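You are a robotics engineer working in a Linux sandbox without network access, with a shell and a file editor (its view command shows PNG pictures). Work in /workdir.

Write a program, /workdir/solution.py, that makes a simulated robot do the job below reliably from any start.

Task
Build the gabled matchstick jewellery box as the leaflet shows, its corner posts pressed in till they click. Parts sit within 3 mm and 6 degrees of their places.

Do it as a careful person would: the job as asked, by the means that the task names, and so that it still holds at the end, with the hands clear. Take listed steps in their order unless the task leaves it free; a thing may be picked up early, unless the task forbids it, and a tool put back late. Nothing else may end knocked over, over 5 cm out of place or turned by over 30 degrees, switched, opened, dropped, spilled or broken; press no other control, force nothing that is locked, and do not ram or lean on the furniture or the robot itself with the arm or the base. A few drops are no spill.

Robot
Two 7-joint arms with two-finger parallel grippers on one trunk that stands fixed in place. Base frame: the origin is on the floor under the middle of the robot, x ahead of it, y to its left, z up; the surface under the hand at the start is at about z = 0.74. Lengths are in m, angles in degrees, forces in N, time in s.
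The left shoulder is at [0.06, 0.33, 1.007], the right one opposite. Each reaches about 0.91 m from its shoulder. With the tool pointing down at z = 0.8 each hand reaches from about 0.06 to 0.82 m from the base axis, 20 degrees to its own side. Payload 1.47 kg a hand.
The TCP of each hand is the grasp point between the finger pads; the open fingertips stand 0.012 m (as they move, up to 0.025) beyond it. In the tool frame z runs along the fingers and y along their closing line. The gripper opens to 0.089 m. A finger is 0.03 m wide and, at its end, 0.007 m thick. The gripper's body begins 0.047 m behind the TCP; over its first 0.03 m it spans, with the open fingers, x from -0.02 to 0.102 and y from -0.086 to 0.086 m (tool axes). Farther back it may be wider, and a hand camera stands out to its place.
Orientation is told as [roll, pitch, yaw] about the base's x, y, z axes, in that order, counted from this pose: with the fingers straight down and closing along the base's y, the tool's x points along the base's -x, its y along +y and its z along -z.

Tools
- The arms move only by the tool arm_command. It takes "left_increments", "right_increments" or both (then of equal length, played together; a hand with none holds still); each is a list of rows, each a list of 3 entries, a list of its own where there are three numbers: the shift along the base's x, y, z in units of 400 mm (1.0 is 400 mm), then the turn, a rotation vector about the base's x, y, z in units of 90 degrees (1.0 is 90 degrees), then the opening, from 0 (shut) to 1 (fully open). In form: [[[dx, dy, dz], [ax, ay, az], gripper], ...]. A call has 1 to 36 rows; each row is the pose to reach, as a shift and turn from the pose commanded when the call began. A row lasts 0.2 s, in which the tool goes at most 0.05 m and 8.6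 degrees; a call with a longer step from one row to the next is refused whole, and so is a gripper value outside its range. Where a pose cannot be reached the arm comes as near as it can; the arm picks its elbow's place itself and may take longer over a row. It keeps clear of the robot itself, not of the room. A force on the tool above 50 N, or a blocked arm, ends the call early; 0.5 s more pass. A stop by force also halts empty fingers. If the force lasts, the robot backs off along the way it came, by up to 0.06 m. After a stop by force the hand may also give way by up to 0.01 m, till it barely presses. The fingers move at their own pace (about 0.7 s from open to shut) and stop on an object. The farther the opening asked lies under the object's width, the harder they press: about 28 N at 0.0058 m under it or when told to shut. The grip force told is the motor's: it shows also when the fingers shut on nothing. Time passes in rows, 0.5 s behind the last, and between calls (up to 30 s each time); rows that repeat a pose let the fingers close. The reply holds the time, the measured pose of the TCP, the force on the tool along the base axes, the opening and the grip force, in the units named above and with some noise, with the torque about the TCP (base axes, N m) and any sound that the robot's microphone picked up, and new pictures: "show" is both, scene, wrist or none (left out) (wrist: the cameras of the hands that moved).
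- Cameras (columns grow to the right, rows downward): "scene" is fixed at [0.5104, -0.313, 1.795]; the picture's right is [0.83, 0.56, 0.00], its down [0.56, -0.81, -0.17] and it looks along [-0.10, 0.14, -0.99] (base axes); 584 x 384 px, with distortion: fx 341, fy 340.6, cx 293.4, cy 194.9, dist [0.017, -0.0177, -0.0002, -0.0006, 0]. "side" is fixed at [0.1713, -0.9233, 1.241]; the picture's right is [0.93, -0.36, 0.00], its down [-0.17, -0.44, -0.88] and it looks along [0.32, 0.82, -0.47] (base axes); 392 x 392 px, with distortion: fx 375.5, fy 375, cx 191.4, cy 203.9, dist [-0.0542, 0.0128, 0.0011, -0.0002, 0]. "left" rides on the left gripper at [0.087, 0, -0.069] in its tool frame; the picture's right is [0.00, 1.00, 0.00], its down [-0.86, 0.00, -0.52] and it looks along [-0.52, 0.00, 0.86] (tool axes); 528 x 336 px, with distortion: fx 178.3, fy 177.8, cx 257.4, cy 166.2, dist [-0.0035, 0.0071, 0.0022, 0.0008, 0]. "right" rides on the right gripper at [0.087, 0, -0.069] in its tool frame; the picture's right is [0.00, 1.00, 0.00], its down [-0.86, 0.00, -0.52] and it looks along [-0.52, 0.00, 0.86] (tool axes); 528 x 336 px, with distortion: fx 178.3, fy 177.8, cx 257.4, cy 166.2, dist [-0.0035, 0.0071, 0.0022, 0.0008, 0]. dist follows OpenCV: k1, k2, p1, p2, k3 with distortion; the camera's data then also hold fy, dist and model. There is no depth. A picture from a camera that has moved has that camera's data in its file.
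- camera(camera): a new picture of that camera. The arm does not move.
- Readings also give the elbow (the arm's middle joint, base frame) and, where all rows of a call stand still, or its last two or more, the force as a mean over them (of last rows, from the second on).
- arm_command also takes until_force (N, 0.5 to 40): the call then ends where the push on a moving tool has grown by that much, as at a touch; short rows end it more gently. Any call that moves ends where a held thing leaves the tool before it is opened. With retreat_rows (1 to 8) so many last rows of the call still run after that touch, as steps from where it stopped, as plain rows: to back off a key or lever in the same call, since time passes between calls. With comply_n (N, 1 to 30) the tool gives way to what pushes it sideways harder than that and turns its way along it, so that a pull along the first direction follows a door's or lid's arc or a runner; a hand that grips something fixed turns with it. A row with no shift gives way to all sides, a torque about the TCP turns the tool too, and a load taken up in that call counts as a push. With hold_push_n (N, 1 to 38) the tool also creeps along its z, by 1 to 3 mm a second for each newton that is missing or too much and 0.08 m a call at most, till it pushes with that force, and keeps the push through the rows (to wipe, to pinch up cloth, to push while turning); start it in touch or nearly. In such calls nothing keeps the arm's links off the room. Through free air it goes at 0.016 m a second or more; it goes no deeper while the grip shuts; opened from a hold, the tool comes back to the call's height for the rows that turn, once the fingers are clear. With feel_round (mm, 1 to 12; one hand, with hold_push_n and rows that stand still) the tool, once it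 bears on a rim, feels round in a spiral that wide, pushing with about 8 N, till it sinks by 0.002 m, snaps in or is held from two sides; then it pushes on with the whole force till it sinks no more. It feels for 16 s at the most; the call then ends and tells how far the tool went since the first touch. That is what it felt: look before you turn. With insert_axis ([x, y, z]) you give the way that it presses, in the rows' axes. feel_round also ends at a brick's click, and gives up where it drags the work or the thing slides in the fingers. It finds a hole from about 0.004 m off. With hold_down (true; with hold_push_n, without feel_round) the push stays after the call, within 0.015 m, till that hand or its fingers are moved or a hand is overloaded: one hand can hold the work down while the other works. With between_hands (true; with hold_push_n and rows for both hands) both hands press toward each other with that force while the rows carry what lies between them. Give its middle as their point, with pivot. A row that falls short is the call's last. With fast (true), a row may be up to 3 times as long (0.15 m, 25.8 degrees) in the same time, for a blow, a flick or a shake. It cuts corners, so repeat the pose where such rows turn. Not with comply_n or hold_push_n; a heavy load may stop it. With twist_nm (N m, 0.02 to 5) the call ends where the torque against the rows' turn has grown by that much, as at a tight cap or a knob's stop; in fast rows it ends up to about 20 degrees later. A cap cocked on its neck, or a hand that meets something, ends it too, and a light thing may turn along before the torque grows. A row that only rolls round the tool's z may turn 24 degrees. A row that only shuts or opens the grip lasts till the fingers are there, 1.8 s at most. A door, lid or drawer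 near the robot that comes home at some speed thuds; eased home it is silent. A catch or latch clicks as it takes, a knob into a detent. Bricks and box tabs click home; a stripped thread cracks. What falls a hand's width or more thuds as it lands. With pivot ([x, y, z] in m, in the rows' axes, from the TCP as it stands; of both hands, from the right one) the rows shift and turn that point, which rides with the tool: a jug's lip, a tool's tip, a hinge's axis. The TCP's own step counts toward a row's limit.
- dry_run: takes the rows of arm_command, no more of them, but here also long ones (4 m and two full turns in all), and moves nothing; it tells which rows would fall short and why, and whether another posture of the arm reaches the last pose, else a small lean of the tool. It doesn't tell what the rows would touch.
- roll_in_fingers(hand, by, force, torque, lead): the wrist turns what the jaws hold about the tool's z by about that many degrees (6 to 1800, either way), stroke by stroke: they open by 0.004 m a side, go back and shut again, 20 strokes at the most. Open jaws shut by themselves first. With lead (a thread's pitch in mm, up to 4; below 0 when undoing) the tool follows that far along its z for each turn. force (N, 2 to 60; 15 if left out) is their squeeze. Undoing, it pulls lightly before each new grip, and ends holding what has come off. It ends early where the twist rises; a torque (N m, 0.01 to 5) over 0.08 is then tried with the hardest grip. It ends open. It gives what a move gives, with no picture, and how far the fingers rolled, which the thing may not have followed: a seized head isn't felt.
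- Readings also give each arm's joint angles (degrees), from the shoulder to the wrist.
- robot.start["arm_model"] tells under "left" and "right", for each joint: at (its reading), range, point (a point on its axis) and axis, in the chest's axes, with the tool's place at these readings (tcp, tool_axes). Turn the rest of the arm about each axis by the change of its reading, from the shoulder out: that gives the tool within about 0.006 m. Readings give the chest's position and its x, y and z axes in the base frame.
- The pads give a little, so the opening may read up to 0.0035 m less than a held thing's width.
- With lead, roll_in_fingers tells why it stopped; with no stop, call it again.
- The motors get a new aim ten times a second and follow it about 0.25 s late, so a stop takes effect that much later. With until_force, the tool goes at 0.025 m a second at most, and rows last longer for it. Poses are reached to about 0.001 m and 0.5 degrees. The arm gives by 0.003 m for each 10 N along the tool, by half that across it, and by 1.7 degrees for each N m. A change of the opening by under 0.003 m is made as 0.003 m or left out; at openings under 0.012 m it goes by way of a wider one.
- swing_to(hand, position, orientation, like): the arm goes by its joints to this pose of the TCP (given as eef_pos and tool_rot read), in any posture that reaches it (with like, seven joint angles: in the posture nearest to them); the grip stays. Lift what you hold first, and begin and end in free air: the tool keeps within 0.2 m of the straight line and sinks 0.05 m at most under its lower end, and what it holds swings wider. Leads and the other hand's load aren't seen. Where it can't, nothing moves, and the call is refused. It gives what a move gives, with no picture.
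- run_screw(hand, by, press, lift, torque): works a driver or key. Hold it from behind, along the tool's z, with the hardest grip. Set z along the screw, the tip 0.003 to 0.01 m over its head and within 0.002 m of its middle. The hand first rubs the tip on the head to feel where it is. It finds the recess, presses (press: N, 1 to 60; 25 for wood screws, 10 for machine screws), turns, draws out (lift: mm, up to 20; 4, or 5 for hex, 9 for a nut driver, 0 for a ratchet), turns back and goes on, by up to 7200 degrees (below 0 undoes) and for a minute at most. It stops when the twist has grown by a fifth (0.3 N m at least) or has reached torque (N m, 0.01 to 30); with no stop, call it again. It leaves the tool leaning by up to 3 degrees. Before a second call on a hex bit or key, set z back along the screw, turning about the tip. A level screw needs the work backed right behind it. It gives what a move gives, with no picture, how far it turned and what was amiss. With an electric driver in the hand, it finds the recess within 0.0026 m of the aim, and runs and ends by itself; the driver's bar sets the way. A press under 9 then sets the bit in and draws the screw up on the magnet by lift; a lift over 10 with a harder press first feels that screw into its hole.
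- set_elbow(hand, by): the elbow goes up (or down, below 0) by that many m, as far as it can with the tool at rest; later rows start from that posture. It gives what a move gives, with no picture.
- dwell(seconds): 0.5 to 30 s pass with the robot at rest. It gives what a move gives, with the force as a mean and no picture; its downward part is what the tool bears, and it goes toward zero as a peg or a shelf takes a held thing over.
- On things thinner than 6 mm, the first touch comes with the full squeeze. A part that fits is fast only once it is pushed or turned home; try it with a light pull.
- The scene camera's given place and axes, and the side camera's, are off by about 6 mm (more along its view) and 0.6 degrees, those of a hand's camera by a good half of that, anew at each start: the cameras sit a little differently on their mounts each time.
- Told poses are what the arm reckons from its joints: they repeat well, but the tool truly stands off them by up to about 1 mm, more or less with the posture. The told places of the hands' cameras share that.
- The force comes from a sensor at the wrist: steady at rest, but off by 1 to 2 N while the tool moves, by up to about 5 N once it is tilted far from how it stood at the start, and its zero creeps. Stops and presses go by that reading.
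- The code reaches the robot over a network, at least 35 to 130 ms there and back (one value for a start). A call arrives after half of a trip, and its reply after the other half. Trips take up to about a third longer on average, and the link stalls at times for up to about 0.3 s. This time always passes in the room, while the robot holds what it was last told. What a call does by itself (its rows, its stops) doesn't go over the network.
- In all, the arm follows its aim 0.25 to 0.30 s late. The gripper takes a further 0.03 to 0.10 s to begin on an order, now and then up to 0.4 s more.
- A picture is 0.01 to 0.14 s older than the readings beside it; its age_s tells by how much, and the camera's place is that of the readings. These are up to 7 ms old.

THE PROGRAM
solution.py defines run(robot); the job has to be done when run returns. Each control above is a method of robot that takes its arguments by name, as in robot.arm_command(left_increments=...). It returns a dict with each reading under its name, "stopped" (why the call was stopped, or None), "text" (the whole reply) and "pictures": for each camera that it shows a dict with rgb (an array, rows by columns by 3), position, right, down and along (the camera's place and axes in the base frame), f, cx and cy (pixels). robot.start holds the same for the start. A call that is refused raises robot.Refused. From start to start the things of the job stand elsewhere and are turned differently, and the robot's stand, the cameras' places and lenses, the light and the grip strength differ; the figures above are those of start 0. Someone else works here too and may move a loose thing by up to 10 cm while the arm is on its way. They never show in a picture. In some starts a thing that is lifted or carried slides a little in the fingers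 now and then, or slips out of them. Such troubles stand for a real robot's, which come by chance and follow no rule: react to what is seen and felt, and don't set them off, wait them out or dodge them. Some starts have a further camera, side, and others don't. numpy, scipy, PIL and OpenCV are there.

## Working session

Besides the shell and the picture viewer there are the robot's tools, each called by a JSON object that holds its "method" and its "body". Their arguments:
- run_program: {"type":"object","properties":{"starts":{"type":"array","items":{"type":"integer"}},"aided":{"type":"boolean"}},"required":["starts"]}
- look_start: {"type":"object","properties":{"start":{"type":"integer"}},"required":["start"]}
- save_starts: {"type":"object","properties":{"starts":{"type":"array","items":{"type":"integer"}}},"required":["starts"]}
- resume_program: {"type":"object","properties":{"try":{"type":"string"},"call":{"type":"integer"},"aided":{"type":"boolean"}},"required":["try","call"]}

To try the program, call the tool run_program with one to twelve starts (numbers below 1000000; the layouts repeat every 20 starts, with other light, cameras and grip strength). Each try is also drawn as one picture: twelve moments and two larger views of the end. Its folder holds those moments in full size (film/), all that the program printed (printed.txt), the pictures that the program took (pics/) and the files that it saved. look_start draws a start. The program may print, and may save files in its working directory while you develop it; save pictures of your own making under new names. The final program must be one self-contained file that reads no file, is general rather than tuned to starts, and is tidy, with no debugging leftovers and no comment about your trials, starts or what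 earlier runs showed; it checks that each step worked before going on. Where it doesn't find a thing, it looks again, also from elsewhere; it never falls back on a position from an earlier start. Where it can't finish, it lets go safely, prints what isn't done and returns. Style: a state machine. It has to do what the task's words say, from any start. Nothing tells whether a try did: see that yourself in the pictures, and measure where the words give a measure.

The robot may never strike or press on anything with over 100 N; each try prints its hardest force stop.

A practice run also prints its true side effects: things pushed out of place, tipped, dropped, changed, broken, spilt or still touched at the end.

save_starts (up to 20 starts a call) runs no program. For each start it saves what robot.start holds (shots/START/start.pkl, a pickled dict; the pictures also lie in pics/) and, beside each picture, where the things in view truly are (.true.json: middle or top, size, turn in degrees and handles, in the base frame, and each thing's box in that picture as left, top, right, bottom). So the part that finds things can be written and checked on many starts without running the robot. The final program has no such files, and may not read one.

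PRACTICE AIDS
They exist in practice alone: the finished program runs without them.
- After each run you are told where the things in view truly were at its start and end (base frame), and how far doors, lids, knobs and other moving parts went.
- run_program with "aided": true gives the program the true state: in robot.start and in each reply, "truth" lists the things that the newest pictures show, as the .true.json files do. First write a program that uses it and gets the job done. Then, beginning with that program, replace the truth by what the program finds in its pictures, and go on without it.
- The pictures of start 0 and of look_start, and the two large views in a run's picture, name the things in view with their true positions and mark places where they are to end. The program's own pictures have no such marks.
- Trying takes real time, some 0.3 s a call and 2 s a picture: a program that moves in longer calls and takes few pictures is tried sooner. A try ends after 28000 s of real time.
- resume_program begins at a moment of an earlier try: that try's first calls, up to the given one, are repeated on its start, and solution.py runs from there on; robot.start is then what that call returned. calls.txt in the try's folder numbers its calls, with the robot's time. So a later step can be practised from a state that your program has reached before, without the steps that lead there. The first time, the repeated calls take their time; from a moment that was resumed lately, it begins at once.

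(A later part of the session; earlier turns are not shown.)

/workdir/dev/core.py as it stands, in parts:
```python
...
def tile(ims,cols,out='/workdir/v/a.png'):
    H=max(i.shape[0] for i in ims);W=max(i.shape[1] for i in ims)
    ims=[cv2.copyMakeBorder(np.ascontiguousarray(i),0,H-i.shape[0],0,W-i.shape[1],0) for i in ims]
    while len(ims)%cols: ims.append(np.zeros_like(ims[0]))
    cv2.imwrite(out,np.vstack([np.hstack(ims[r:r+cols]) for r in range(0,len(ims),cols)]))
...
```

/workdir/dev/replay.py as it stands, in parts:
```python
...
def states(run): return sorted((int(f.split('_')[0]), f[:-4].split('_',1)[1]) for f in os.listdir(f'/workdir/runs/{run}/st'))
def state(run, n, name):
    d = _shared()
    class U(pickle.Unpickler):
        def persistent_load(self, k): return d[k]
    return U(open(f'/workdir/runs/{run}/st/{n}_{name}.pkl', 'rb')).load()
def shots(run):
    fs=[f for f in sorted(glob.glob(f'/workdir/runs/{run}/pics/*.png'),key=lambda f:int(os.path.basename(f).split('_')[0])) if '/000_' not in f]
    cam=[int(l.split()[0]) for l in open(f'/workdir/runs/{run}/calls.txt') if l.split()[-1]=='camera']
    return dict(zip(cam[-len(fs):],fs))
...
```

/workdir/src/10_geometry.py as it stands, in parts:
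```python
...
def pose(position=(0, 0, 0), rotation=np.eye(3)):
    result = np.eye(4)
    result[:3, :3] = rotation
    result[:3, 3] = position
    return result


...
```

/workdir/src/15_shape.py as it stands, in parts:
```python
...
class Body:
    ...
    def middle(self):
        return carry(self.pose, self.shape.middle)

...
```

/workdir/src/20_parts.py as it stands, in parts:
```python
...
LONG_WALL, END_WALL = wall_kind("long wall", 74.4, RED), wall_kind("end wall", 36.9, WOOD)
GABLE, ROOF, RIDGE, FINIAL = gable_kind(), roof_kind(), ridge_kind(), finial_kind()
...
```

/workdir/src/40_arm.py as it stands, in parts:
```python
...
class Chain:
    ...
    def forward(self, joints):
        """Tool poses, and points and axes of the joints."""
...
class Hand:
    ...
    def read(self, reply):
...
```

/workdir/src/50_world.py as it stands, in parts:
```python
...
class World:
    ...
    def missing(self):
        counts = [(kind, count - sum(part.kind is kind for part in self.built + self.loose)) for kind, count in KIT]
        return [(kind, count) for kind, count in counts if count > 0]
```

View /workdir/runs/019_start0/film.png

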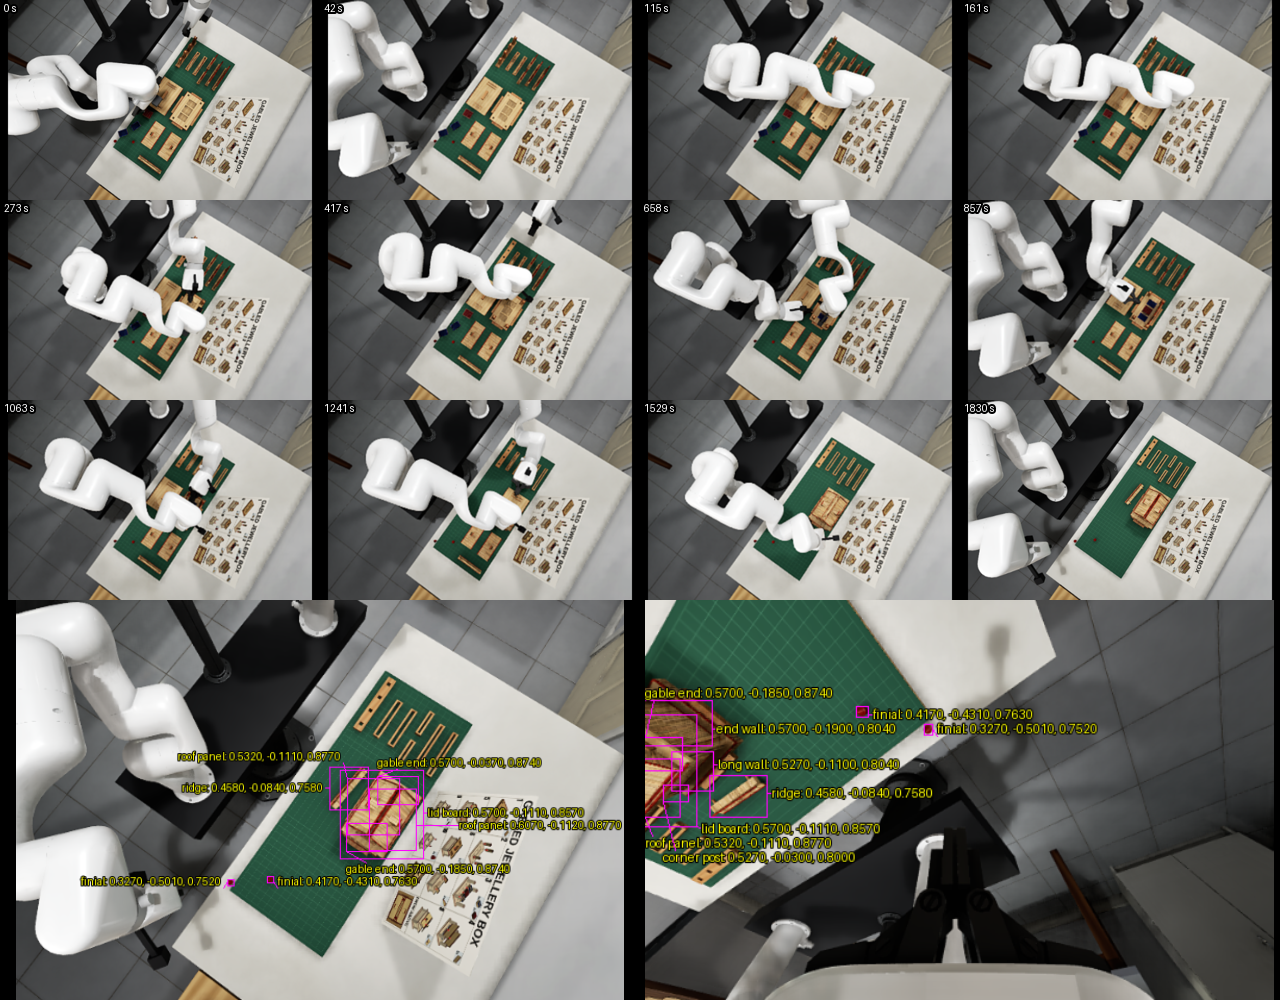

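```bash
cd /workdir && sed -n '146,186p;345,420p' runs/019_start0/log.txt | cut -c1-230
```

```text
#356 1090s approach cushion left cost 4.3 lean 0/0 w 50 open 66/66 at [ 392. -269.  762.] to [ 569. -126.  757.]
    pick cushion share 0.51 col 0.90 off [0.17 0.17 0.02] [-0.   0.   0.3] shift [ 0.15 -1.52  0.27] true-seen [0.5 1.1 0.7] tilt 0 030_pick.jpg
#364 1102s grasp 
#367 1108s carry 
#375 1125s align watchers 2
    measure share 0.51 n 87 slide [-0.1  0.6  0.1 -0.   0.4 -0.1] off [ 0.07 -0.53 37.84] [-0.17  0.13  0.09] true-seen [0.2 0.7 0.8] tilt 0 031_measure.jpg
    slid [ 0.21  0.63  4.49 -0.06  0.92 -0.09] 0.3696969696969697 False
    measure share 0.24 n 36 slide [-0.1  0.1  1.3 -0.   0.1 -0. ] off [-0.05  0.81  7.07] [-0.49 -0.15 -0.14] true-seen [0.3 0.6 6.6] tilt 1 032_measure.jpg
    slid [-4.02 -0.03  0.55 -0.01 15.55  0.04] 0.38513513513513514 True
    measure share 0.35 n 52 slide [-0.3  0.   0.6  0.   0.8 -0.1] off [ 0.1  -3.76 13.67] [-16.32   0.11  -0.17] true-seen [0.1 4.1 5. ] tilt 1 033_measure.jpg
      #395 arm_command  ['left hand out of reach, approached as far as the arm can: row 3 (row 3: the arm is stretched; short by 0.002 m and 4.0 degrees)']
    HITCH the left hand did not get where it was sent
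#395 1169s recover 
#398 1173s carry 
#402 1190s align watchers 2
    slid [-4.22 -0.2  -0.81 -0.   -1.28  0.04] 0.41007194244604317 False
    measure share 0.41 n 58 slide [ 0.8  0.  -0.9  0.  -1.3  0.1] off [-0.93  4.62 40.28] [-1.28 -0.29 -0.38] true-seen [ 0.3 -1.5  3.3] tilt 13 034_measure.jpg
      #406 arm_command  ['left hand out of reach, approached as far as the arm can: row 1 (row 1: the arm is stretched; short by 0.006 m and 2.0 degrees)']
    HITCH the left hand did not get where it was sent
#406 1196s recover 
#409 1200s carry 
#412 1213s align watchers 2
    slid [ 2.46  0.18 -2.05  0.01 -4.67 -0.1 ] 0.3732394366197183 False
    measure share 0.43 n 62 slide [ 1.1  0.  -1.   0.  -2.  -0. ] off [-2.39  4.53 57.43] [ 4.11 -0.22 -0.13] true-seen [0.5 0.8 0.2] tilt 13 035_measure.jpg
    slid [  0.99  -0.17   4.62   0.07 -14.15  -0.1 ] 0.4444444444444444 True
    measure share 0.37 n 45 slide [-0.3  0.   0.2  0.   0.9 -0. ] off [-0.14  5.41  8.8 ] [11.14 -0.22  0.28] true-seen [ 0.3 -5.9  4.8] tilt 9 036_measure.jpg
    slid [-0.58 -0.14 -0.7   0.01  5.36 -0.05] 0.47794117647058826 False
    measure share 0.43 n 43 slide [ 1.5  0.1 -2.1  0.   2.7 -0. ] off [-0.27 -5.1  14.72] [-7.34  0.27  0.18] true-seen [0.5 0.5 3.9] tilt 3 037_measure.jpg
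    slid [ 1.95 -0.17 -1.55  0.09 -0.78 -0.18] 0.39855072463768115 False
    measure share 0.40 n 54 slide [ 0.9 -0.1 -1.1  0.1  0.3 -0.1] off [ 0.51  0.12 13.64] [ 3.47 -0.04  0.  ] true-seen [-0.3 -0.7  2. ] tilt 5 038_measure.jpg
#437 1270s insert 
    insert h 8.69 F [ 0.  -0.1  0.2] M [ 0.   -0.01 -0.01] lat [-0.1  -0.21]
    insert h 8.48 F [ 0.7 -0.7  2.7] M [-0.09  0.03  0.02] lat [ 0.53 -0.83]
    insert h 8.49 F [-0.1 -0.1  1.4] M [-0.05 -0.03 -0.02] lat [ 0.1  -0.21]
      #444 arm_command stopped in row 8 (left hand): it sank and bears again, or is held from ['the left tool went since the first touch: [0.0002, 0.003, -0.0104]']
    insert h -2.01 F [-0.4  0.2  1.2] M [-0.03  0.   -0.01] lat [1.44 2.15]
    insert h -2.11 F [-3.   2.6  6.7] M [-0.02  0.06  0.02] lat [1.64 1.89]
#445 1311s release 
#449 1319s verify 
    verify cushion share 0.73 col 0.00 off [0.17 0.3  0.2 ] [ 0.17  0.7  -0.52] shift [-0.15 -0.84 -0.07] true-seen [1.  1.1 0.4] tilt 0 039_verify.jpg
#452 1322s choose 
#801 2099s release 
#805 2108s verify 
    verify gable share 0.90 col 0.00 off [-0.18 -0.03 -0.17] [-0.04 -0.1  -0.17] shift [ 0.62  1.53 -1.3 ] true-seen [0.2 0.9 0.1] tilt 0 076_verify.jpg
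#808 2111s choose 
#808 2112s approach roof panel right cost 5.7 lean 20/15 w 24 open 40/40 at [ 599. -351.  762.] to [ 599. -126.  868.]
    pick roof panel share 0.85 col 0.94 off [-0.14 -0.09  0.02] [-0.    0.   -0.03] shift [ 0.62  0.44 -0.17] true-seen [ 0.   1.2 -0.4] tilt 0 077_pick.jpg
#817 2124s grasp 
#820 2132s carry 
#826 2148s align watchers 2
    measure share 0.74 n 399 slide [ 0.   1.3 -0.1 -0.2  0.4  0.2] off [ 1.    0.77 33.5 ] [-0.26 -0.46  0.  ] true-seen [-0.1 -0.1 -0.9] tilt 35 078_measure.jpg
    measure share 0.72 n 400 slide [-0.   1.   0.1 -0.3  0.2  0.1] off [ 0.22 -0.15 11.77] [0.13 0.03 0.09] true-seen [-0.6  0.8 -0.1] tilt 35 079_measure.jpg
#835 2162s insert 
    insert h 7.37 F [ 0.1  0.  -0.2] M [ 0.    0.02 -0.01] lat [-0.   -0.13]
    insert h 5.17 F [ 0.1  0.1 -0.3] M [-0.01  0.03 -0.02] lat [-0.01 -0.13]
    insert h 2.67 F [0.2 0.  0.1] M [ 0.01  0.03 -0.02] lat [-0.03 -0.03]
    insert h 0.28 F [0.1 0.2 2.2] M [-0.14  0.04 -0.03] lat [ 0.06 -0.07]
#839 2171s release 
#841 2175s verify 
    verify roof panel share 0.55 col 0.00 off [0.68 0.55 0.68] [-0.31 -1.5   0.73] shift [ 0.99  1.85 -1.53] true-seen [-0.1  0.1 -1. ] tilt 35 080_verify.jpg
#844 2178s choose 
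#844 2178s approach roof panel right cost 3.3 lean 0/35 w 24 open 40/40 at [ 487. -351.  762.] to [ 538. -126.  868.]
    pick roof panel share 0.90 col 0.96 off [-0.48  0.08  0.02] [-0.  -0.  -0.2] shift [ 1.12  0.67 -0.57] true-seen [ 0.6  1.  -0.1] tilt 0 081_pick.jpg
#853 2190s grasp 
#856 2197s carry 
#862 2208s align watchers 2
    measure share 0.87 n 517 slide [ 1.   1.3 -1.1  0.1  0.2  0. ] off [ 0.88 -0.32 35.85] [-0.06  0.45  0.01] true-seen [ 0.2  0.7 -0.3] tilt 34 082_measure.jpg
    measure share 0.89 n 586 slide [ 1.1  1.1 -0.6  0.   0.3  0. ] off [ 0.31  0.44 10.79] [-0.21 -0.43 -0.06] true-seen [ 0.9  0.9 -0.2] tilt 35 083_measure.jpg
#877 2231s insert 
    insert h 6.80 F [0.1 0.3 0. ] M [-0.04  0.02 -0.03] lat [0.14 0.16]
    insert h 5.71 F [0.2 0.2 0.2] M [-0.02  0.04 -0.02] lat [ 0.44 -0.06]
    insert h 1.98 F [0.1 0.1 0.2] M [0.   0.03 0.  ] lat [0.09 0.35]
    insert h 0.74 F [-0.2  0.2  1.9] M [-0.17 -0.08 -0.04] lat [0.07 0.2 ]
#881 2238s release 
#883 2242s verify 
    verify roof panel share 0.93 col 0.00 off [-0.52  0.1   0.65] [-0.12 -0.48 -0.06] shift [-0.2   0.43 -0.32] true-seen [ 0.7  1.2 -1.1] tilt 35 084_verify.jpg
#886 2245s choose 
#886 2246s approach ridge right cost 2.3 lean 0/0 w 7 open 23/23 at [ 562. -495.  768.] to [ 568. -126.  886.]
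    pick ridge share 0.90 col 0.98 off [0.25 0.48 0.03] [-0.  -0.   0.1] shift [ 1.35  0.66 -0.76] true-seen [-0.   1.3  1.2] tilt 0 085_pick.jpg
#896 2265s grasp 
#899 2271s carry 
#905 2290s align watchers 2
    measure share 0.68 n 391 slide [-0.   0.3 -1.   0.1 -0.1  0.4] off [-1.11  1.33 29.25] [ 0.06  0.01 -0.28] true-seen [ 0.1  0.9 -1.1] tilt 0 086_measure.jpg
    measure share 0.69 n 392 slide [-0.1  0.8 -0.8  0.1 -0.4  0.3] off [ 0.22 -0.22  8.31] [-0.25  0.07  0.29] true-seen [-0.3  1.5 -0.1] tilt 0 087_measure.jpg
#918 2310s insert 
    insert h 3.91 F [-0.1  0.2  0.2] M [-0.02 -0.01  0.01] lat [ 0.34 -0.21]
    insert h 3.01 F [-0.2  0.1  0.1] M [-0.01 -0.03  0.02] lat [ 0.34 -0.21]
    insert h 1.81 F [-1.  -0.2  3.4] M [-0.03  0.02  0.01] lat [ 0.81 -0.01]
#921 2316s release 
#925 2324s verify 
    verify ridge share 0.65 col 0.00 off [-0.21  0.37  2.31] [-0.08 -0.45  0.07] shift [-1.36  1.2  -0.29] true-seen [ 0.2  0.9 -1.1] tilt 0 088_verify.jpg
    HITCH the ridge does not sit in its place
#928 2327s recover 
#931 2330s inspect 
#945 2354s choose 
#945 2356s inspect 
#957 2395s choose 
#957 2398s inspect 
#972 2448s choose 
#972 2450s inspect 
#984 2479s choose 
#984 2482s inspect 
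#998 2506s choose 
#998 2511s inspect 
#1014 2536s choose 
#1014 2541s inspect 
#1028 2564s choose 
#1028 2569s inspect 
#1044 2593s choose 
#1044 2598s inspect 
#1059 2622s choose 
#1059 2627s inspect 
#1073 2656s choose 
#1073 2662s inspect 
#1087 2690s choose 
#1087 2696s inspect 
#1103 2729s choose 
```

```bash
cd /workdir && cat > /tmp/a.py <<'E'
exec(open('/workdir/dev/replay.py').read())
run='019_start0'
for n,s in states(run):
    if n>=921:
        b=state(run,n,s); w=b.world
        r=[p for p in w.loose+w.built if p.kind is RIDGE]
        print(n,s,'board',w.board.pose[:3,3].round(1),[ (p.middle.round(0),p.pose[2,:3].round(2)) for p in r], [h.tool[:3,3].round(0) for h in w.hands])
E
python /tmp/a.py; sed -n '925,960p' runs/019_start0/calls.txt; ls runs/019_start0/film runs/019_start0/pics | tail -60 | tr '\n' ' '
```

```text
921 release board [ 496.7 -125.7  751. ] [] [array([ 448., -133.,  880.]), array([ 569., -127.,  924.])]
925 verify board [ 496.7 -125.7  751. ] [(array([ 569., -126.,  906.]), array([0., 0., 1.]))] [array([ 448., -133.,  880.]), array([ 569., -127.,  951.])]
928 recover board [ 496.7 -125.7  751. ] [(array([ 568., -126.,  906.]), array([-0.01,  0.  ,  1.  ]))] [array([ 448., -133.,  880.]), array([ 569., -127.,  950.])]
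931 inspect board [ 496.7 -125.7  751. ] [] [array([ 448., -133.,  880.]), array([ 569., -127.,  965.])]
945 choose board [ 496.7 -125.7  751. ] [(array([ 644., -173.,  771.]), array([-0.13,  0.12,  0.98]))] [array([ 300.,  540., 1070.]), array([ 547., -210.,  967.])]
945 inspect board [ 496.7 -125.7  751. ] [] [array([ 300.,  540., 1070.]), array([ 547., -210.,  967.])]
957 choose board [ 496.7 -125.7  751. ] [(array([ 623., -151.,  791.]), array([-0.2 , -0.07, -0.98]))] [array([ 300.,  540., 1070.]), array([ 624., -273.,  832.])]
957 inspect board [ 496.7 -125.7  751. ] [] [array([ 300.,  540., 1070.]), array([ 624., -273.,  832.])]
972 choose board [ 496.7 -125.7  751. ] [(array([ 512., -134.,  798.]), array([-0.5 , -0.02,  0.86]))] [array([ 300.,  540., 1070.]), array([ 625., -265.,  852.])]
972 inspect board [ 496.7 -125.7  751. ] [] [array([ 300.,  540., 1070.]), array([ 625., -265.,  852.])]
984 choose board [ 496.7 -125.7  751. ] [(array([457., -81., 758.]), array([-0.96, -0.  , -0.29]))] [array([ 300.,  540., 1070.]), array([ 455., -228.,  859.])]
984 inspect board [ 496.7 -125.7  751. ] [] [array([ 300.,  540., 1070.]), array([ 455., -228.,  859.])]
998 choose board [ 496.7 -125.7  751. ] [(array([457., -86., 759.]), array([-0.98,  0.  , -0.22]))] [array([ 300.,  540., 1070.]), array([ 451., -168.,  820.])]
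998 inspect board [ 496.7 -125.7  751. ] [] [array([ 300.,  540., 1070.]), array([ 451., -168.,  820.])]
1014 choose board [ 496.7 -125.7  751. ] [(array([457., -86., 760.]), array([-0.97, -0.  , -0.22]))] [array([ 300.,  540., 1070.]), array([ 451., -172.,  820.])]
1014 inspect board [ 496.7 -125.7  751. ] [] [array([ 300.,  540., 1070.]), array([ 451., -172.,  820.])]
1028 choose board [ 496.7 -125.7  751. ] [(array([457., -82., 758.]), array([-0.97,  0.  , -0.23]))] [array([ 300.,  540., 1070.]), array([ 451., -172.,  820.])]
1028 inspect board [ 496.7 -125.7  751. ] [] [array([ 300.,  540., 1070.]), array([ 451., -172.,  820.])]
1044 choose board [ 496.7 -125.7  751. ] [(array([457., -86., 760.]), array([-0.97, -0.  , -0.22]))] [array([ 300.,  540., 1070.]), array([ 451., -169.,  819.])]
1044 inspect board [ 496.7 -125.7  751. ] [] [array([ 300.,  540., 1070.]), array([ 451., -169.,  819.])]
1059 choose board [ 496.7 -125.7  751. ] [(array([457., -86., 760.]), array([-0.97,  0.  , -0.22]))] [array([ 300.,  540., 1070.]), array([ 450., -172.,  821.])]
1059 inspect board [ 496.7 -125.7  751. ] [] [array([ 300.,  540., 1070.]), array([ 450., -172.,  821.])]
1073 choose board [ 496.7 -125.7  751. ] [(array([457., -86., 760.]), array([-0.98,  0.  , -0.22]))] [array([ 300.,  540., 1070.]), array([ 450., -172.,  821.])]
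1073 inspect board [ 496.7 -125.7  751. ] [] [array([ 300.,  540., 1070.]), array([ 450., -172.,  821.])]
1087 choose board [ 496.7 -125.7  751. ] [(array([456., -96., 759.]), array([-0.97,  0.02, -0.22]))] [array([ 300.,  540., 1070.]), array([ 451., -172.,  821.])]
1087 inspect board [ 496.7 -125.7  751. ] [] [array([ 300.,  540., 1070.]), array([ 451., -172.,  821.])]
1103 choose board [ 496.7 -125.7  751. ] [(array([457., -86., 759.]), array([-0.98,  0.  , -0.22]))] [array([ 300.,  540., 1070.]), array([ 448., -182.,  820.])]
1103 finish board [ 496.7 -125.7  751. ] [] [array([ 300.,  540., 1070.]), array([ 448., -182.,  820.])]
1103 give_up board [ 496.7 -125.7  751. ] [] [array([ 300.,  540., 1070.]), array([ 448., -182.,  820.])]
1103 inspect board [ 496.7 -125.7  751. ] [] [array([ 300.,  540., 1070.]), array([ 448., -182.,  820.])]
925 1485.6 s arm_command
926 1486.7 s dwell
927 1486.8 s camera
928 1486.9 s camera
929 1489.3 s dwell
930 1490.4 s dwell
931 1491.7 s arm_command
932 1495.0 s swing_to
933 1497.5 s swing_to
934 1499.1 s arm_command
935 1500.9 s swing_to
936 1502.5 s swing_to
937 1504.0 s arm_command
938 1505.1 s dwell
939 1505.2 s camera
940 1506.6 s swing_to
941 1507.7 s dwell
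942 1507.8 s camera
943 1509.2 s swing_to
944 1510.3 s dwell
945 1510.4 s camera
946 1520.2 s swing_to
947 1521.3 s dwell
948 1521.4 s camera
949 1523.1 s swing_to
950 1524.1 s arm_command
951 1525.2 s dwell
952 1525.3 s camera
953 1526.5 s arm_command
954 1527.9 s swing_to
955 1529.5 s swing_to
956 1530.6 s dwell
957 1530.7 s camera
958 1555.4 s arm_command
959 1557.0 s swing_to
960 1558.5 s swing_to
826_left.json 826_left.png 832_right.json 832_right.png 843_right.json 843_right.png 844_left.json 844_left.png 849_right.json 849_right.png 850_left.json 850_left.png 865_right.json 865_right.png 866_left.json 866_left.png 875_right.json 875_right.png 886_right.json 886_right.png 887_left.json 887_left.png 892_right.json 892_right.png 893_left.json 893_left.png 901_right.json 901_right.png 902_left.json 902_left.png 911_right.json 911_right.png 923_right.json 923_right.png 924_left.json 924_left.png 932_right.json 932_right.png 933_left.json 933_left.png 944_right.json 944_right.png 945_left.json 945_left.png 955_right.json 955_right.png 967_right.json 967_right.png 968_left.json 968_left.png 976_right.json 976_right.png 977_left.json 977_left.png 987_right.json 987_right.png 988_left.json 988_left.png 999_right.json 999_right.png 
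```

```bash
cd /workdir && python - <<'E'
import cv2,numpy as np
ims=[cv2.imread('runs/019_start0/%s'%f) for f in ('031_measure.jpg','032_measure.jpg','033_measure.jpg')]
cv2.imwrite('v/a.png',np.vstack(ims))
E
```

```text
(no output)
```

View /workdir/v/a.png

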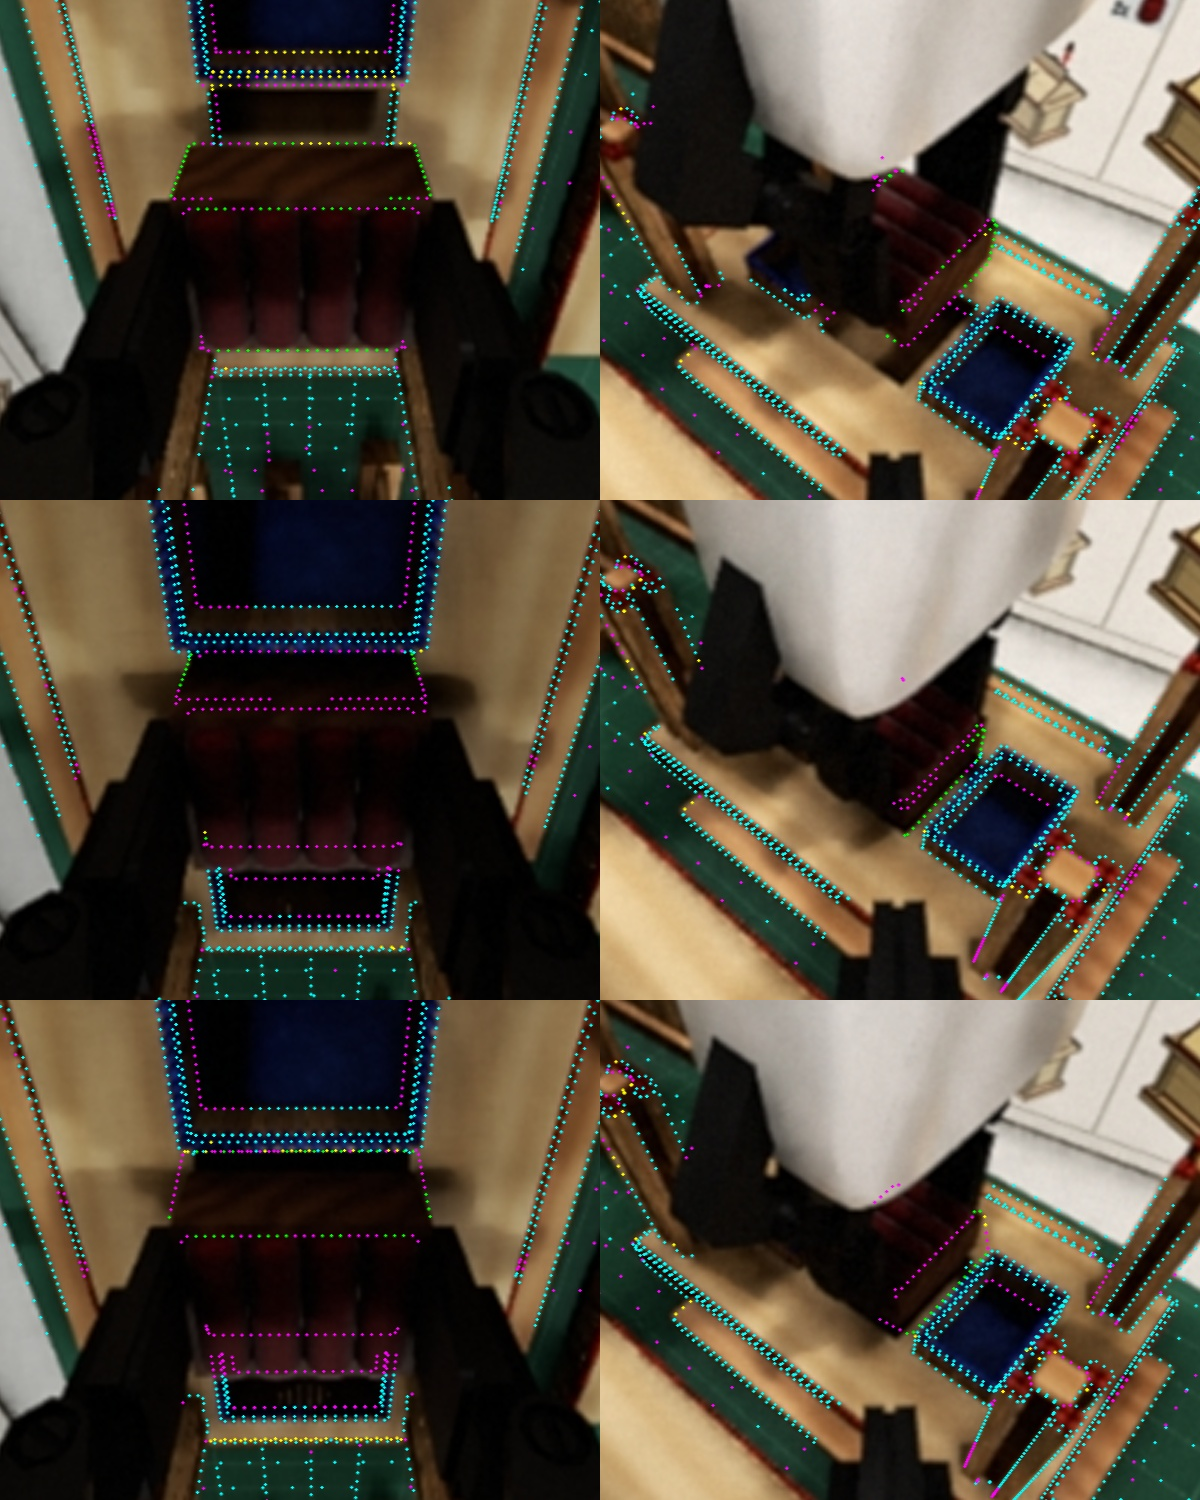

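```bash
cd /workdir && for s in 5 7 9; do echo "=== $s"; grep -E "HITCH|REFUSED|approach|#[0-9]+ (arm|swing)|slid |verify [a-z]|hand_over|abandon" runs/019_start$s/log.txt | grep -v "heard: snap" | grep -v "went since" | sed -e 's/shift \[[^]]*\]//' -e 's/col 0.00//' -e 's/ [0-9]*_verify.jpg//' -e 's/  */ /g' | cut -c1-170 | head -70; done
```

```text
=== 5
#53 132s approach post right cost 0.2 lean 0/0 w 18 open 34/34 at [322. 239. 794.] to [561. -55. 767.]
 slid [-0.47 0.4 1.75 0.15 0.91 -0.02] 0.6384976525821596 False
 verify post share 0.67 off [ 0.09 0.22 -0.48] [ 0.06 0.39 -0.1 ] 
#97 269s approach post right cost 0.3 lean 0/0 w 18 open 34/34 at [322. 291. 794.] to [561. 105. 767.]
 slid [-3.66 1.07 2.61 0.29 4.02 0.07] 0.6 False
 verify post share 0.64 off [-0.27 -0.25 -0.61] [ 0.47 -0.27 0.82] 
#149 405s approach post right cost 0.3 lean 10/10 w 18 open 34/34 at [322. 343. 794.] to [477. 105. 767.]
 verify post share 0.79 off [-0.14 0.28 0.02] [ 0.87 0.08 -1.4 ] 
#193 511s approach post left cost 0.7 lean 10/10 w 18 open 34/34 at [322. 396. 794.] to [476. -55. 767.]
 verify post share 0.61 off [-0.04 0.52 0.51] [0.53 0.19 0.43] true-seen [ 0.4 0.1 -0.3] tilt 0
#241 639s approach dish left cost 2.8 lean 0/0 w 34 open 50/50 at [ 331. -207. 763.] to [518. 71. 757.]
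 verify dish share 0.89 off [ 0. -0.31 -0.61] [ 0.97 0.39 -0.03] true-seen [0.5 0.3 0.8] tilt 0
#283 727s approach dish left cost 3.2 lean 0/0 w 34 open 50/50 at [ 331. -277. 763.] to [518. -22. 757.]
 verify dish share 0.80 off [-0.28 -0.06 -0.43] [0.2 0.23 0.02] true-seen [-0.2 0.8 0.6] tilt 0
#327 824s approach cushion left cost 4.5 lean 0/0 w 50 open 66/66 at [ 316. -131. 762.] to [519. 24. 757.]
 verify cushion share 0.73 off [-0.37 0.09 0.15] [0.93 0.48 0.38] true-seen [ 0.2 -0.5 0.6] tilt 0
#374 918s approach long wall left cost 0.1 lean 0/0 w 5 open 21/21 at [576. 295. 788.] to [561. 24. 767.]
 HITCH the long wall has left the fingers
=== 7
#53 133s approach post right cost 0.2 lean 0/0 w 18 open 34/34 at [372. 190. 794.] to [ 612. -104. 767.]
 verify post share 0.75 off [0.02 0.45 0.16] [ 0.3 0.04 -0.45] 
#99 267s approach post right cost 0.2 lean 0/0 w 18 open 34/34 at [372. 242. 794.] to [612. 55. 767.]
 slid [-0.42 0.75 2.6 0.16 0.12 -0.06] 0.6473214285714286 False
 verify post share 0.80 off [0.33 0.27 0.12] [0.32 0.22 0.77] 
#144 373s approach post right cost 0.3 lean 0/0 w 18 open 34/34 at [372. 294. 794.] to [ 527. -105. 767.]
 verify post share 0.82 off [0.38 0.18 0.63] [ 0.22 0.01 -0.79] 
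#188 476s approach post left cost 0.4 lean 10/10 w 18 open 34/34 at [372. 346. 794.] to [527. 55. 767.]
 verify post share 0.75 off [-0.29 0.02 0.33] [ 0.5 -0.29 -1.46] true-seen [-0.4 -0.4 0. ] tilt 0
#232 633s approach dish right cost 2.8 lean 0/0 w 34 open 50/50 at [ 490. -381. 763.] to [569. 22. 757.]
 verify dish share 0.86 off [ 0.04 -0.04 -0.15] [ 0.9 0.35 -0.71] true-seen [-0. -0.6 0.4] tilt 0
#271 723s approach dish right cost 3.2 lean 0/0 w 34 open 50/50 at [ 382. -327. 763.] to [569. -71. 757.]
 #283 swing_to stopped (right hand): the held thing left the tool; the commanded pose []
 HITCH the dish has left the fingers
#298 777s approach dish right cost 2.8 lean 1/0 w 34 open 50/50 at [ 467. -256. 763.] to [569. -71. 757.]
 verify dish share 0.82 off [-0.37 -0.47 -0.17] [ 0.14 0.25 -0.37] true-seen [-0.8 -1.2 0.4] tilt 0
#334 865s approach cushion left cost 4.3 lean 0/0 w 50 open 66/66 at [ 382. -183. 762.] to [569. -24. 757.]
 slid [-1.46 0.38 1.77 -0. 5.44 -0.04] 0.5 False
 verify cushion share 0.78 off [-0.01 -0.06 -0.06] [0.07 0.15 0.21] true-seen [ 0.4 -0.5 0.9] tilt 0
#382 959s approach long wall left cost 0.1 lean 0/0 w 5 open 21/21 at [627. 246. 788.] to [611. -24. 767.]
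 verify long wall share 0.97 off [ 0.86 -0.16 -0.61] [ 0.02 -1.56 0.1 ] true-seen [-1. -0.2 0.3] tilt 0
#438 1090s approach long wall left cost 0.3 lean 10/10 w 5 open 21/21 at [580. 246. 788.] to [526. -25. 767.]
 verify long wall share 0.81 off [ 0.99 0.82 -0.89] [-0.1 -1.55 -0.11] true-seen [-1.1 -0.1 0.6] tilt 0
#498 1233s approach end wall right cost 0.4 lean 0/0 w 5 open 21/21 at [533. 191. 788.] to [ 569. -105. 767.]
 #511 arm_command stopped in row 1 (right hand): the held thing left the tool; the comma []
 HITCH the end wall has left the fingers
#527 1287s approach end wall right cost 0.2 lean 5/0 w 5 open 21/21 at [529. 191. 788.] to [ 569. -105. 767.]
 #542 arm_command ['the left wrist leant on something, up to 11 N']
 #546 arm_command ['the left wrist leant on something, up to 12 N']
 #547 arm_command ['the left wrist leant on something, up to 12 N']
 #548 arm_command ['the left wrist leant on something, up to 12 N']
 #549 arm_command ['the left wrist leant on something, up to 12 N']
 #550 arm_command ['the left wrist leant on something, up to 12 N']
 #554 arm_command ['the left wrist leant on something, up to 12 N']
 #555 arm_command ['the left wrist leant on something, up to 12 N']
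 #556 arm_command ['the left wrist leant on something, up to 12 N']
 #557 arm_command ['the left wrist leant on something, up to 12 N']
 #558 arm_command ['the left wrist leant on something, up to 12 N']
 #559 arm_command ['the left wrist leant on something, up to 12 N']
 #560 arm_command ['the left wrist leant on something, up to 12 N']
 #561 arm_command ['the left wrist leant on something, up to 12 N']
 #562 arm_command ['the left wrist leant on something, up to 12 N']
 #563 arm_command ['the left wrist leant on something, up to 12 N']
 verify end wall share 0.83 off [ 0.22 0.17 -0.15] [-0.01 0.46 -0.24] true-seen [-0.2 -0.5 -0.2] tilt 0
#566 1412s approach end wall left cost 0.2 lean 0/0 w 5 open 21/21 at [533. 301. 788.] to [569. 55. 767.]
 #567 swing_to ['the left wrist leant on something, up to 13 N']
 #568 arm_command ['the left wrist leant on something, up to 12 N']
 #569 arm_command ['the left wrist leant on something, up to 7 N']
 verify end wall share 0.65 off [ 0.3 -0.11 -0.42] [ 0.22 0.24 -0.08] true-seen [-0.6 -0.8 0.2] tilt 0
#609 1502s approach lid right cost 0.5 lean 10/10 w 14 open 30/30 at [412. -25. 769.] to [569. -24. 842.]
 slid [ 0.7 1.12 -0.38 0.04 0. 0.49] 0.8634441087613293 False
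 verify lid share 0.84 off [-0.31 0.26 0.51] [-0.11 0.06 0.08] true-seen [-0.4 0.1 0.2] tilt 0
#647 1573s approach gable left cost 0.4 lean 0/0 w 9 open 25/25 at [483. 251. 778.] to [569. -98. 848.]
 verify gable share 0.94 off [-0.14 0.22 -0.24] [-0.04 0.21 -0.01] true-seen [-0.3 -0.1 0.1] tilt 0
#690 1655s approach gable right cost 0.4 lean 0/0 w 9 open 25/25 at [432. 251. 778.] to [568. 50. 847.]
 verify gable share 0.92 off [ 0.92 0.24 -0.35] [ 0.34 0.06 -0.3 ] true-seen [-0. -0. 0.4] tilt 0
#727 1726s approach roof panel right cost 6.8 lean 30/5 w 24 open 40/40 at [ 640. -259. 762.] to [599. -24. 868.]
 verify roof panel share 0.47 off [ 0.24 -1.27 0.38] [-0.06 -1.89 0.7 ] true-seen [-0.4 -0.6 -0.6] tilt 35
#763 1788s approach roof panel right cost 3.3 lean 0/35 w 24 open 40/40 at [ 534. -249. 762.] to [538. -24. 868.]
 verify roof panel share 0.94 off [-0.52 0.78 0.9 ] [-0.21 -0.23 -0.34] true-seen [-0.6 -0.4 -1.2] tilt 35
#803 1868s approach ridge right cost 2.7 lean 0/0 w 7 open 23/23 at [ 636. -405. 768.] to [568. -24. 886.]
#825 1897s approach ridge right cost 2.3 lean 0/0 w 7 open 23/23 at [ 639. -410. 768.] to [568. -24. 886.]
 slid [ 0.69 1.26 -1.42 0.08 -0.42 0.42] 0.7290209790209791 False
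 verify ridge share 0.85 off [-0.52 0.73 2.09] [ 0.22 -0.54 -0.1 ] true-seen [ 1.1 -0.5 -0.7] tilt 0
#896 2024s approach finial right cost 7.8 lean 48/40 w 16 open 32/32 at [ 513. -463. 747.] to [567. -81. 912.]
 slid [ 2.77 0.36 -1.46 -0.03 -3.98 -0.01] 0.7045454545454546 False
 verify finial share 0.69 off [ 0.23 -0.52 0.05] [-0.75 -0.08 0.35] true-seen [ 0.7 1.5 -0.9] tilt 0
#934 2116s approach finial right cost 1.6 lean 0/0 w 16 open 32/32 at [ 425. -404. 763.] to [568. 35. 912.]
 verify finial share 0.57 off [ 0.81 -0.98 -0.2 ] [-1.05 -1.42 -0.05] true-seen [-0.3 -0.7 -0.7] tilt 0
=== 9
#99 219s approach post right cost 0.2 lean 0/0 w 18 open 34/34 at [422. 239. 794.] to [661. -55. 767.]
 verify post share 0.74 off [ 0.14 0.27 -0.06] [0.31 0.33 0.6 ] 
#138 323s approach post left cost 0.3 lean 0/0 w 18 open 34/34 at [422. 396. 794.] to [661. 105. 767.]
 verify post share 0.81 off [ 0.09 0.3 -0.06] [ 0.74 0.26 -0.65] true-seen [ 0.4 -0.7 0.3] tilt 0
#183 435s approach post left cost 0.3 lean 0/0 w 18 open 34/34 at [423. 344. 794.] to [577. 105. 767.]
 slid [-3.42 -0.11 1.67 -0.13 3.8 0.05] 0.6338582677165354 False
 verify post share 0.74 off [ 0.09 0.05 -0. ] [0.43 0.04 0.61] 
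#232 555s approach post left cost 0.3 lean 0/0 w 18 open 34/34 at [423. 292. 794.] to [577. -55. 767.]
 verify post share 0.68 off [ 0.06 -0.18 0.1 ] [-0.15 0.02 -1.23] 
#276 649s approach dish left cost 2.8 lean 0/0 w 34 open 50/50 at [ 446. -235. 763.] to [619. 72. 757.]
 slid [ 0.02 -0.27 4.2 0.12 -0.67 -0.01] 0.48026315789473684 False
 verify dish share 0.88 off [ 0.37 -0.08 -0.69] [ 0.84 -0.02 -0.12] true-seen [ 0.3 -0.7 0.8] tilt 0
#321 739s approach dish right cost 3.0 lean 0/0 w 34 open 50/50 at [ 405. -371. 763.] to [619. -22. 757.]
 verify dish share 0.85 off [-0.16 0.39 -0.53] [ 0.18 0.08 -0.36] true-seen [-0.2 0.2 0.7] tilt 0
#364 823s approach cushion right cost 4.4 lean 0/0 w 50 open 66/66 at [ 396. -139. 762.] to [619. 24. 757.]
 slid [ 0.26 0.98 4.56 -0.06 -0.41 0.11] 0.672514619883041 False
 verify cushion share 0.57 off [-0.18 0.58 0.18] [ 0.02 1.07 -0.35] true-seen [-0. -0.9 0.5] tilt 0
#405 913s approach long wall left cost 0.1 lean 0/0 w 5 open 21/21 at [677. 296. 788.] to [662. 25. 767.]
 verify long wall share 0.95 off [ 0.26 -0.33 -0.9 ] [-0.02 -0.79 0.03] true-seen [-1.1 0.4 0.5] tilt 0
#450 1012s approach long wall left cost 0.3 lean 10/10 w 5 open 21/21 at [630. 295. 789.] to [577. 25. 767.]
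 verify long wall share 0.86 off [ 0.34 -0.93 -0.77] [-0.28 -0.8 -0.1 ] true-seen [-0.3 0.8 0.4] tilt 0
#511 1161s approach end wall left cost 0.2 lean 0/0 w 5 open 21/21 at [583. 351. 789.] to [619. -55. 767.]
 verify end wall share 0.79 off [ 0.09 0.65 -0.83] [ 1.05 -0.49 -0.08] true-seen [-0.1 -1.2 0.6] tilt 0
#548 1244s approach end wall left cost 0.3 lean 0/0 w 5 open 21/21 at [583. 240. 788.] to [619. 105. 767.]
 verify end wall share 0.65 off [-0.2 -0.03 0.05] [0.07 0.24 0.3 ] true-seen [-0.1 -0.1 -0.6] tilt 0
#585 1326s approach lid left cost 0.5 lean 10/10 w 14 open 30/30 at [462. 25. 769.] to [619. 25. 842.]
 verify lid share 0.83 off [-0.4 -0.1 0.16] [-0.12 0.13 0.36] true-seen [0.2 0.1 0.4] tilt 0
#624 1410s approach gable left cost 0.4 lean 0/0 w 9 open 25/25 at [533. 301. 778.] to [618. -49. 847.]
 verify gable share 0.94 off [ 0.39 -0.18 -0.22] [-0.04 0.2 0.1 ] true-seen [ 0.1 -0.7 0.2] tilt 0
#664 1489s approach gable left cost 0.4 lean 0/0 w 9 open 25/25 at [482. 301. 778.] to [618. 99. 847.]
 verify gable share 0.87 off [ 0.51 -0.45 -0.74] [ 0.2 -0.12 0.02] true-seen [-0.2 0.1 0.4] tilt 0
#711 1600s approach roof panel left cost 7.8 lean 40/5 w 24 open 40/40 at [ 649. -200. 762.] to [649. 26. 868.]
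 verify roof panel share 0.57 off [ 1. -0.24 0.26] [ 0.29 -0.45 0.49] true-seen [-0.2 0.2 -0.8] tilt 35
#755 1685s approach roof panel right cost 3.3 lean 0/35 w 24 open 40/40 at [ 537. -200. 762.] to [588. 25. 869.]
 verify roof panel share 0.87 off [-0.16 0.19 0.18] [-0.18 -0.33 0.1 ] true-seen [ 0.2 0.2 -0.6] tilt 35
#799 1761s approach ridge right cost 2.4 lean 0/0 w 7 open 23/23 at [ 612. -344. 768.] to [618. 25. 886.]
 slid [-0. 1.34 1.79 0.08 0.43 0.07] 0.745 False
 verify ridge share 0.68 off [ 0.58 -0.01 1.33] [ 0.76 -0.03 0.03] true-seen [ 0.6 0.4 -0.2] tilt 0
#869 1889s approach finial right cost 1.9 lean 0/1 w 16 open 32/32 at [ 506. -316. 763.] to [619. -34. 911.]
 #880 swing_to stopped (right hand): the held thing left the tool; the commanded pose []
 HITCH the finial has left the fingers
#895 1937s approach finial right cost 6.2 lean 48/41 w 16 open 32/32 at [ 556. -301. 758.] to [618. 82. 913.]
 verify finial share 0.85 off [ 0.08 0.14 -0.64] [ 0.96 -0.04 -0.04] true-seen [-0.5 0.8 -0.3] tilt 0
#934 2027s approach finial left cost 2.0 lean 0/1 w 16 open 32/32 at [ 540. -104. 763.] to [619. -33. 911.]
 verify finial share 0.74 off [0.48 0.63 0.45] [-0.34 -0.1 0.99] true-seen [ 0.3 -0.9 -0.2] tilt 0
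```

```bash
cd /workdir && cat runs/019_start7/printed.txt | tail; cat > /tmp/a.py <<'E'
exec(open('/workdir/dev/replay.py').read())
run='019_start7'
for n,s in states(run):
    if 538<=n<=570:
        b=state(run,n,s); w=b.world
        h=w.hands[0]
        t,p,a=h.chain.forward(h.joints)
        print(n,s,'tool',h.tool[:3,3].round(0),'z',h.tool[:3,2],'x',h.tool[:3,0],'q',h.joints, 'F',h.wrench[:3])
        if n<545: print(p[0].round(0)); print('other',w.hands[1].chain.forward(w.hands[1].joints)[1][0].round(0), w.hands[1].tool[:3,3]); print(w.board.pose[:3,3])
E
python /tmp/a.py; sed -n '536,545p' runs/019_start7/calls.txt; ls runs/019_start7/film
```

```text
Hitch: the dish has left the fingers.
Hitch: the end wall has left the fingers.
END #980 2213s hitches 2 left 0
542 align tool [562.  67. 870.] z [ 0.11 -0.99  0.03] x [0.67 0.1  0.73] q [   1.4   38.4    1.2  115.6   98.2   87.3 -111.6] F [0.1 0.4 1.7]
[[  60.  330. 1007.]
 [  60.  330. 1007.]
 [ 242.  326. 1237.]
 [ 283.  324. 1204.]
 [ 502.  311.  930.]
 [ 502.  311.  930.]
 [ 546.  216.  865.]]
other [[  60. -330. 1007.]
 [  60. -330. 1007.]
 [ 145. -292. 1285.]
 [ 191. -272. 1268.]
 [ 499. -135. 1171.]
 [ 499. -135. 1171.]
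 [ 569. -104. 1074.]] [ 568.7 -104.9  924.1]
[497.01 -24.64 750.95]
553 insert tool [562.  66. 870.] z [ 0.11 -0.99  0.03] x [0.67 0.1  0.73] q [   1.5   38.4    1.2  115.6   98.3   87.2 -111.5] F [0.1 0.4 1.8]
559 release tool [562.  66. 870.] z [ 0.11 -0.99  0.03] x [0.67 0.1  0.73] q [   1.5   38.4    1.2  115.6   98.3   87.2 -111.5] F [0.1 0.4 1.8]
563 verify tool [562.  66. 870.] z [ 0.11 -0.99  0.03] x [0.67 0.1  0.73] q [   1.5   38.4    1.2  115.6   98.3   87.2 -111.5] F [0.1 0.4 1.8]
566 approach tool [562.  66. 870.] z [ 0.11 -0.99  0.03] x [0.67 0.1  0.73] q [   1.5   38.4    1.2  115.6   98.3   87.2 -111.5] F [0.2 0.4 2. ]
566 choose tool [562.  66. 870.] z [ 0.11 -0.99  0.03] x [0.67 0.1  0.73] q [   1.5   38.4    1.2  115.6   98.3   87.2 -111.5] F [0.2 0.4 2. ]
536 830.9 s arm_command
537 832.0 s arm_command
538 833.5 s swing_to
539 835.1 s swing_to
540 839.2 s swing_to
541 841.0 s swing_to
542 841.8 s arm_command
543 842.9 s dwell
544 842.9 s camera
545 843.0 s camera
00_0s.png
01_32s.png
02_105s.png
03_152s.png
04_236s.png
05_328s.png
06_524s.png
07_726s.png
08_907s.png
09_1060s.png
10_1304s.png
11_1461s.png
```

View /workdir/start0/pics/000_side.png

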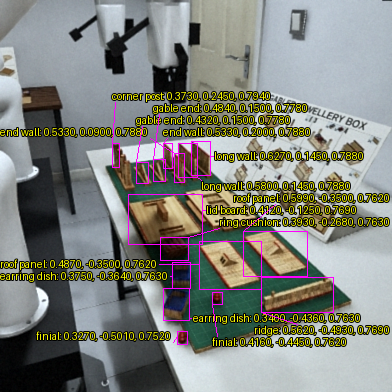

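```bash
cd /workdir && grep -A12 "approach long wall" runs/019_start5/log.txt | cut -c1-200; cat > /tmp/a.py <<'E'
exec(open('/workdir/dev/replay.py').read())
run='019_start5'
for n,s in states(run):
    if n>=374 and s=='choose':
        b=state(run,n,s); w=b.world
        r=[p for p in w.loose+w.built if p.kind is LONG_WALL]
        print(n,s,[ (p.middle.round(0),p.pose[2,:3].round(2)) for p in r], w.missing())
sh=shots(run)
fs=[f for n,f in sh.items() if 380<n<415]
print(fs)
tile([cv2.resize(cv2.imread(f),None,fx=1.3,fy=1.3) for f in fs[:4]],2)
E
python /tmp/a.py
```

```text
#374 918s approach long wall left cost 0.1 lean 0/0 w 5 open 21/21 at [576. 295. 788.] to [561.  24. 767.]
    pick long wall share 0.83 col 0.99 off [0.27 0.21 0.  ] [ 0.    0.   -0.04] shift [0.84 2.3  0.53] true-seen [ 0.6 -0.6 -0.2] tilt 0 030_pick.jpg
#383 936s grasp 
#386 946s carry 
    HITCH the long wall has left the fingers
#387 947s recover 
#391 953s inspect 
#402 970s choose 
#402 977s inspect 
#411 1008s choose 
#411 1016s inspect 
#423 1046s choose 
#423 1053s inspect 
374 choose [(array([576., 295., 788.]), array([ 0., -0.,  1.])), (array([529., 295., 788.]), array([-0., -0.,  1.]))] []
402 choose [(array([529., 295., 788.]), array([-0., -0.,  1.])), (array([606., 291., 757.]), array([-0.01,  0.9 , -0.43]))] []
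411 choose [(array([529., 295., 788.]), array([-0.,  0.,  1.])), (array([606., 291., 757.]), array([0.  , 0.9 , 0.44]))] []
423 choose [(array([529., 295., 788.]), array([-0.,  0.,  1.])), (array([606., 291., 757.]), array([-0.  ,  0.9 , -0.44]))] []
435 choose [(array([529., 295., 788.]), array([-0.,  0.,  1.])), (array([606., 291., 757.]), array([-0.  ,  0.9 , -0.44]))] []
446 choose [(array([529., 295., 788.]), array([-0.,  0.,  1.])), (array([606., 291., 757.]), array([-0.01,  0.9 , -0.44]))] []
458 choose [(array([529., 295., 788.]), array([-0.,  0.,  1.])), (array([606., 290., 757.]), array([ 0.  ,  0.9 , -0.44]))] []
469 choose [(array([529., 295., 788.]), array([-0.,  0.,  1.])), (array([606., 291., 757.]), array([ 0.  ,  0.9 , -0.44]))] []
481 choose [(array([529., 295., 788.]), array([-0.,  0.,  1.])), (array([606., 291., 757.]), array([-0.  ,  0.9 , -0.44]))] []
492 choose [(array([529., 295., 788.]), array([-0.,  0.,  1.])), (array([606., 291., 757.]), array([ 0.  ,  0.9 , -0.44]))] []
503 choose [(array([529., 295., 788.]), array([-0.,  0.,  1.])), (array([606., 291., 757.]), array([-0.  ,  0.9 , -0.44]))] []
514 choose [(array([529., 295., 788.]), array([-0.,  0.,  1.])), (array([606., 290., 757.]), array([ 0.01,  0.9 , -0.43]))] []
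526 choose [(array([529., 295., 788.]), array([-0.,  0.,  1.])), (array([606., 290., 757.]), array([ 0.01,  0.91, -0.41]))] []
['/workdir/runs/019_start5/pics/425_left.png', '/workdir/runs/019_start5/pics/439_left.png', '/workdir/runs/019_start5/pics/442_left.png', '/workdir/runs/019_start5/pics/445_left.png', '/workdir/runs/019_start5/pics/448_left.png', '/workdir/runs/019_start5/pics/451_left.png', '/workdir/runs/019_start5/pics/454_left.png']
```

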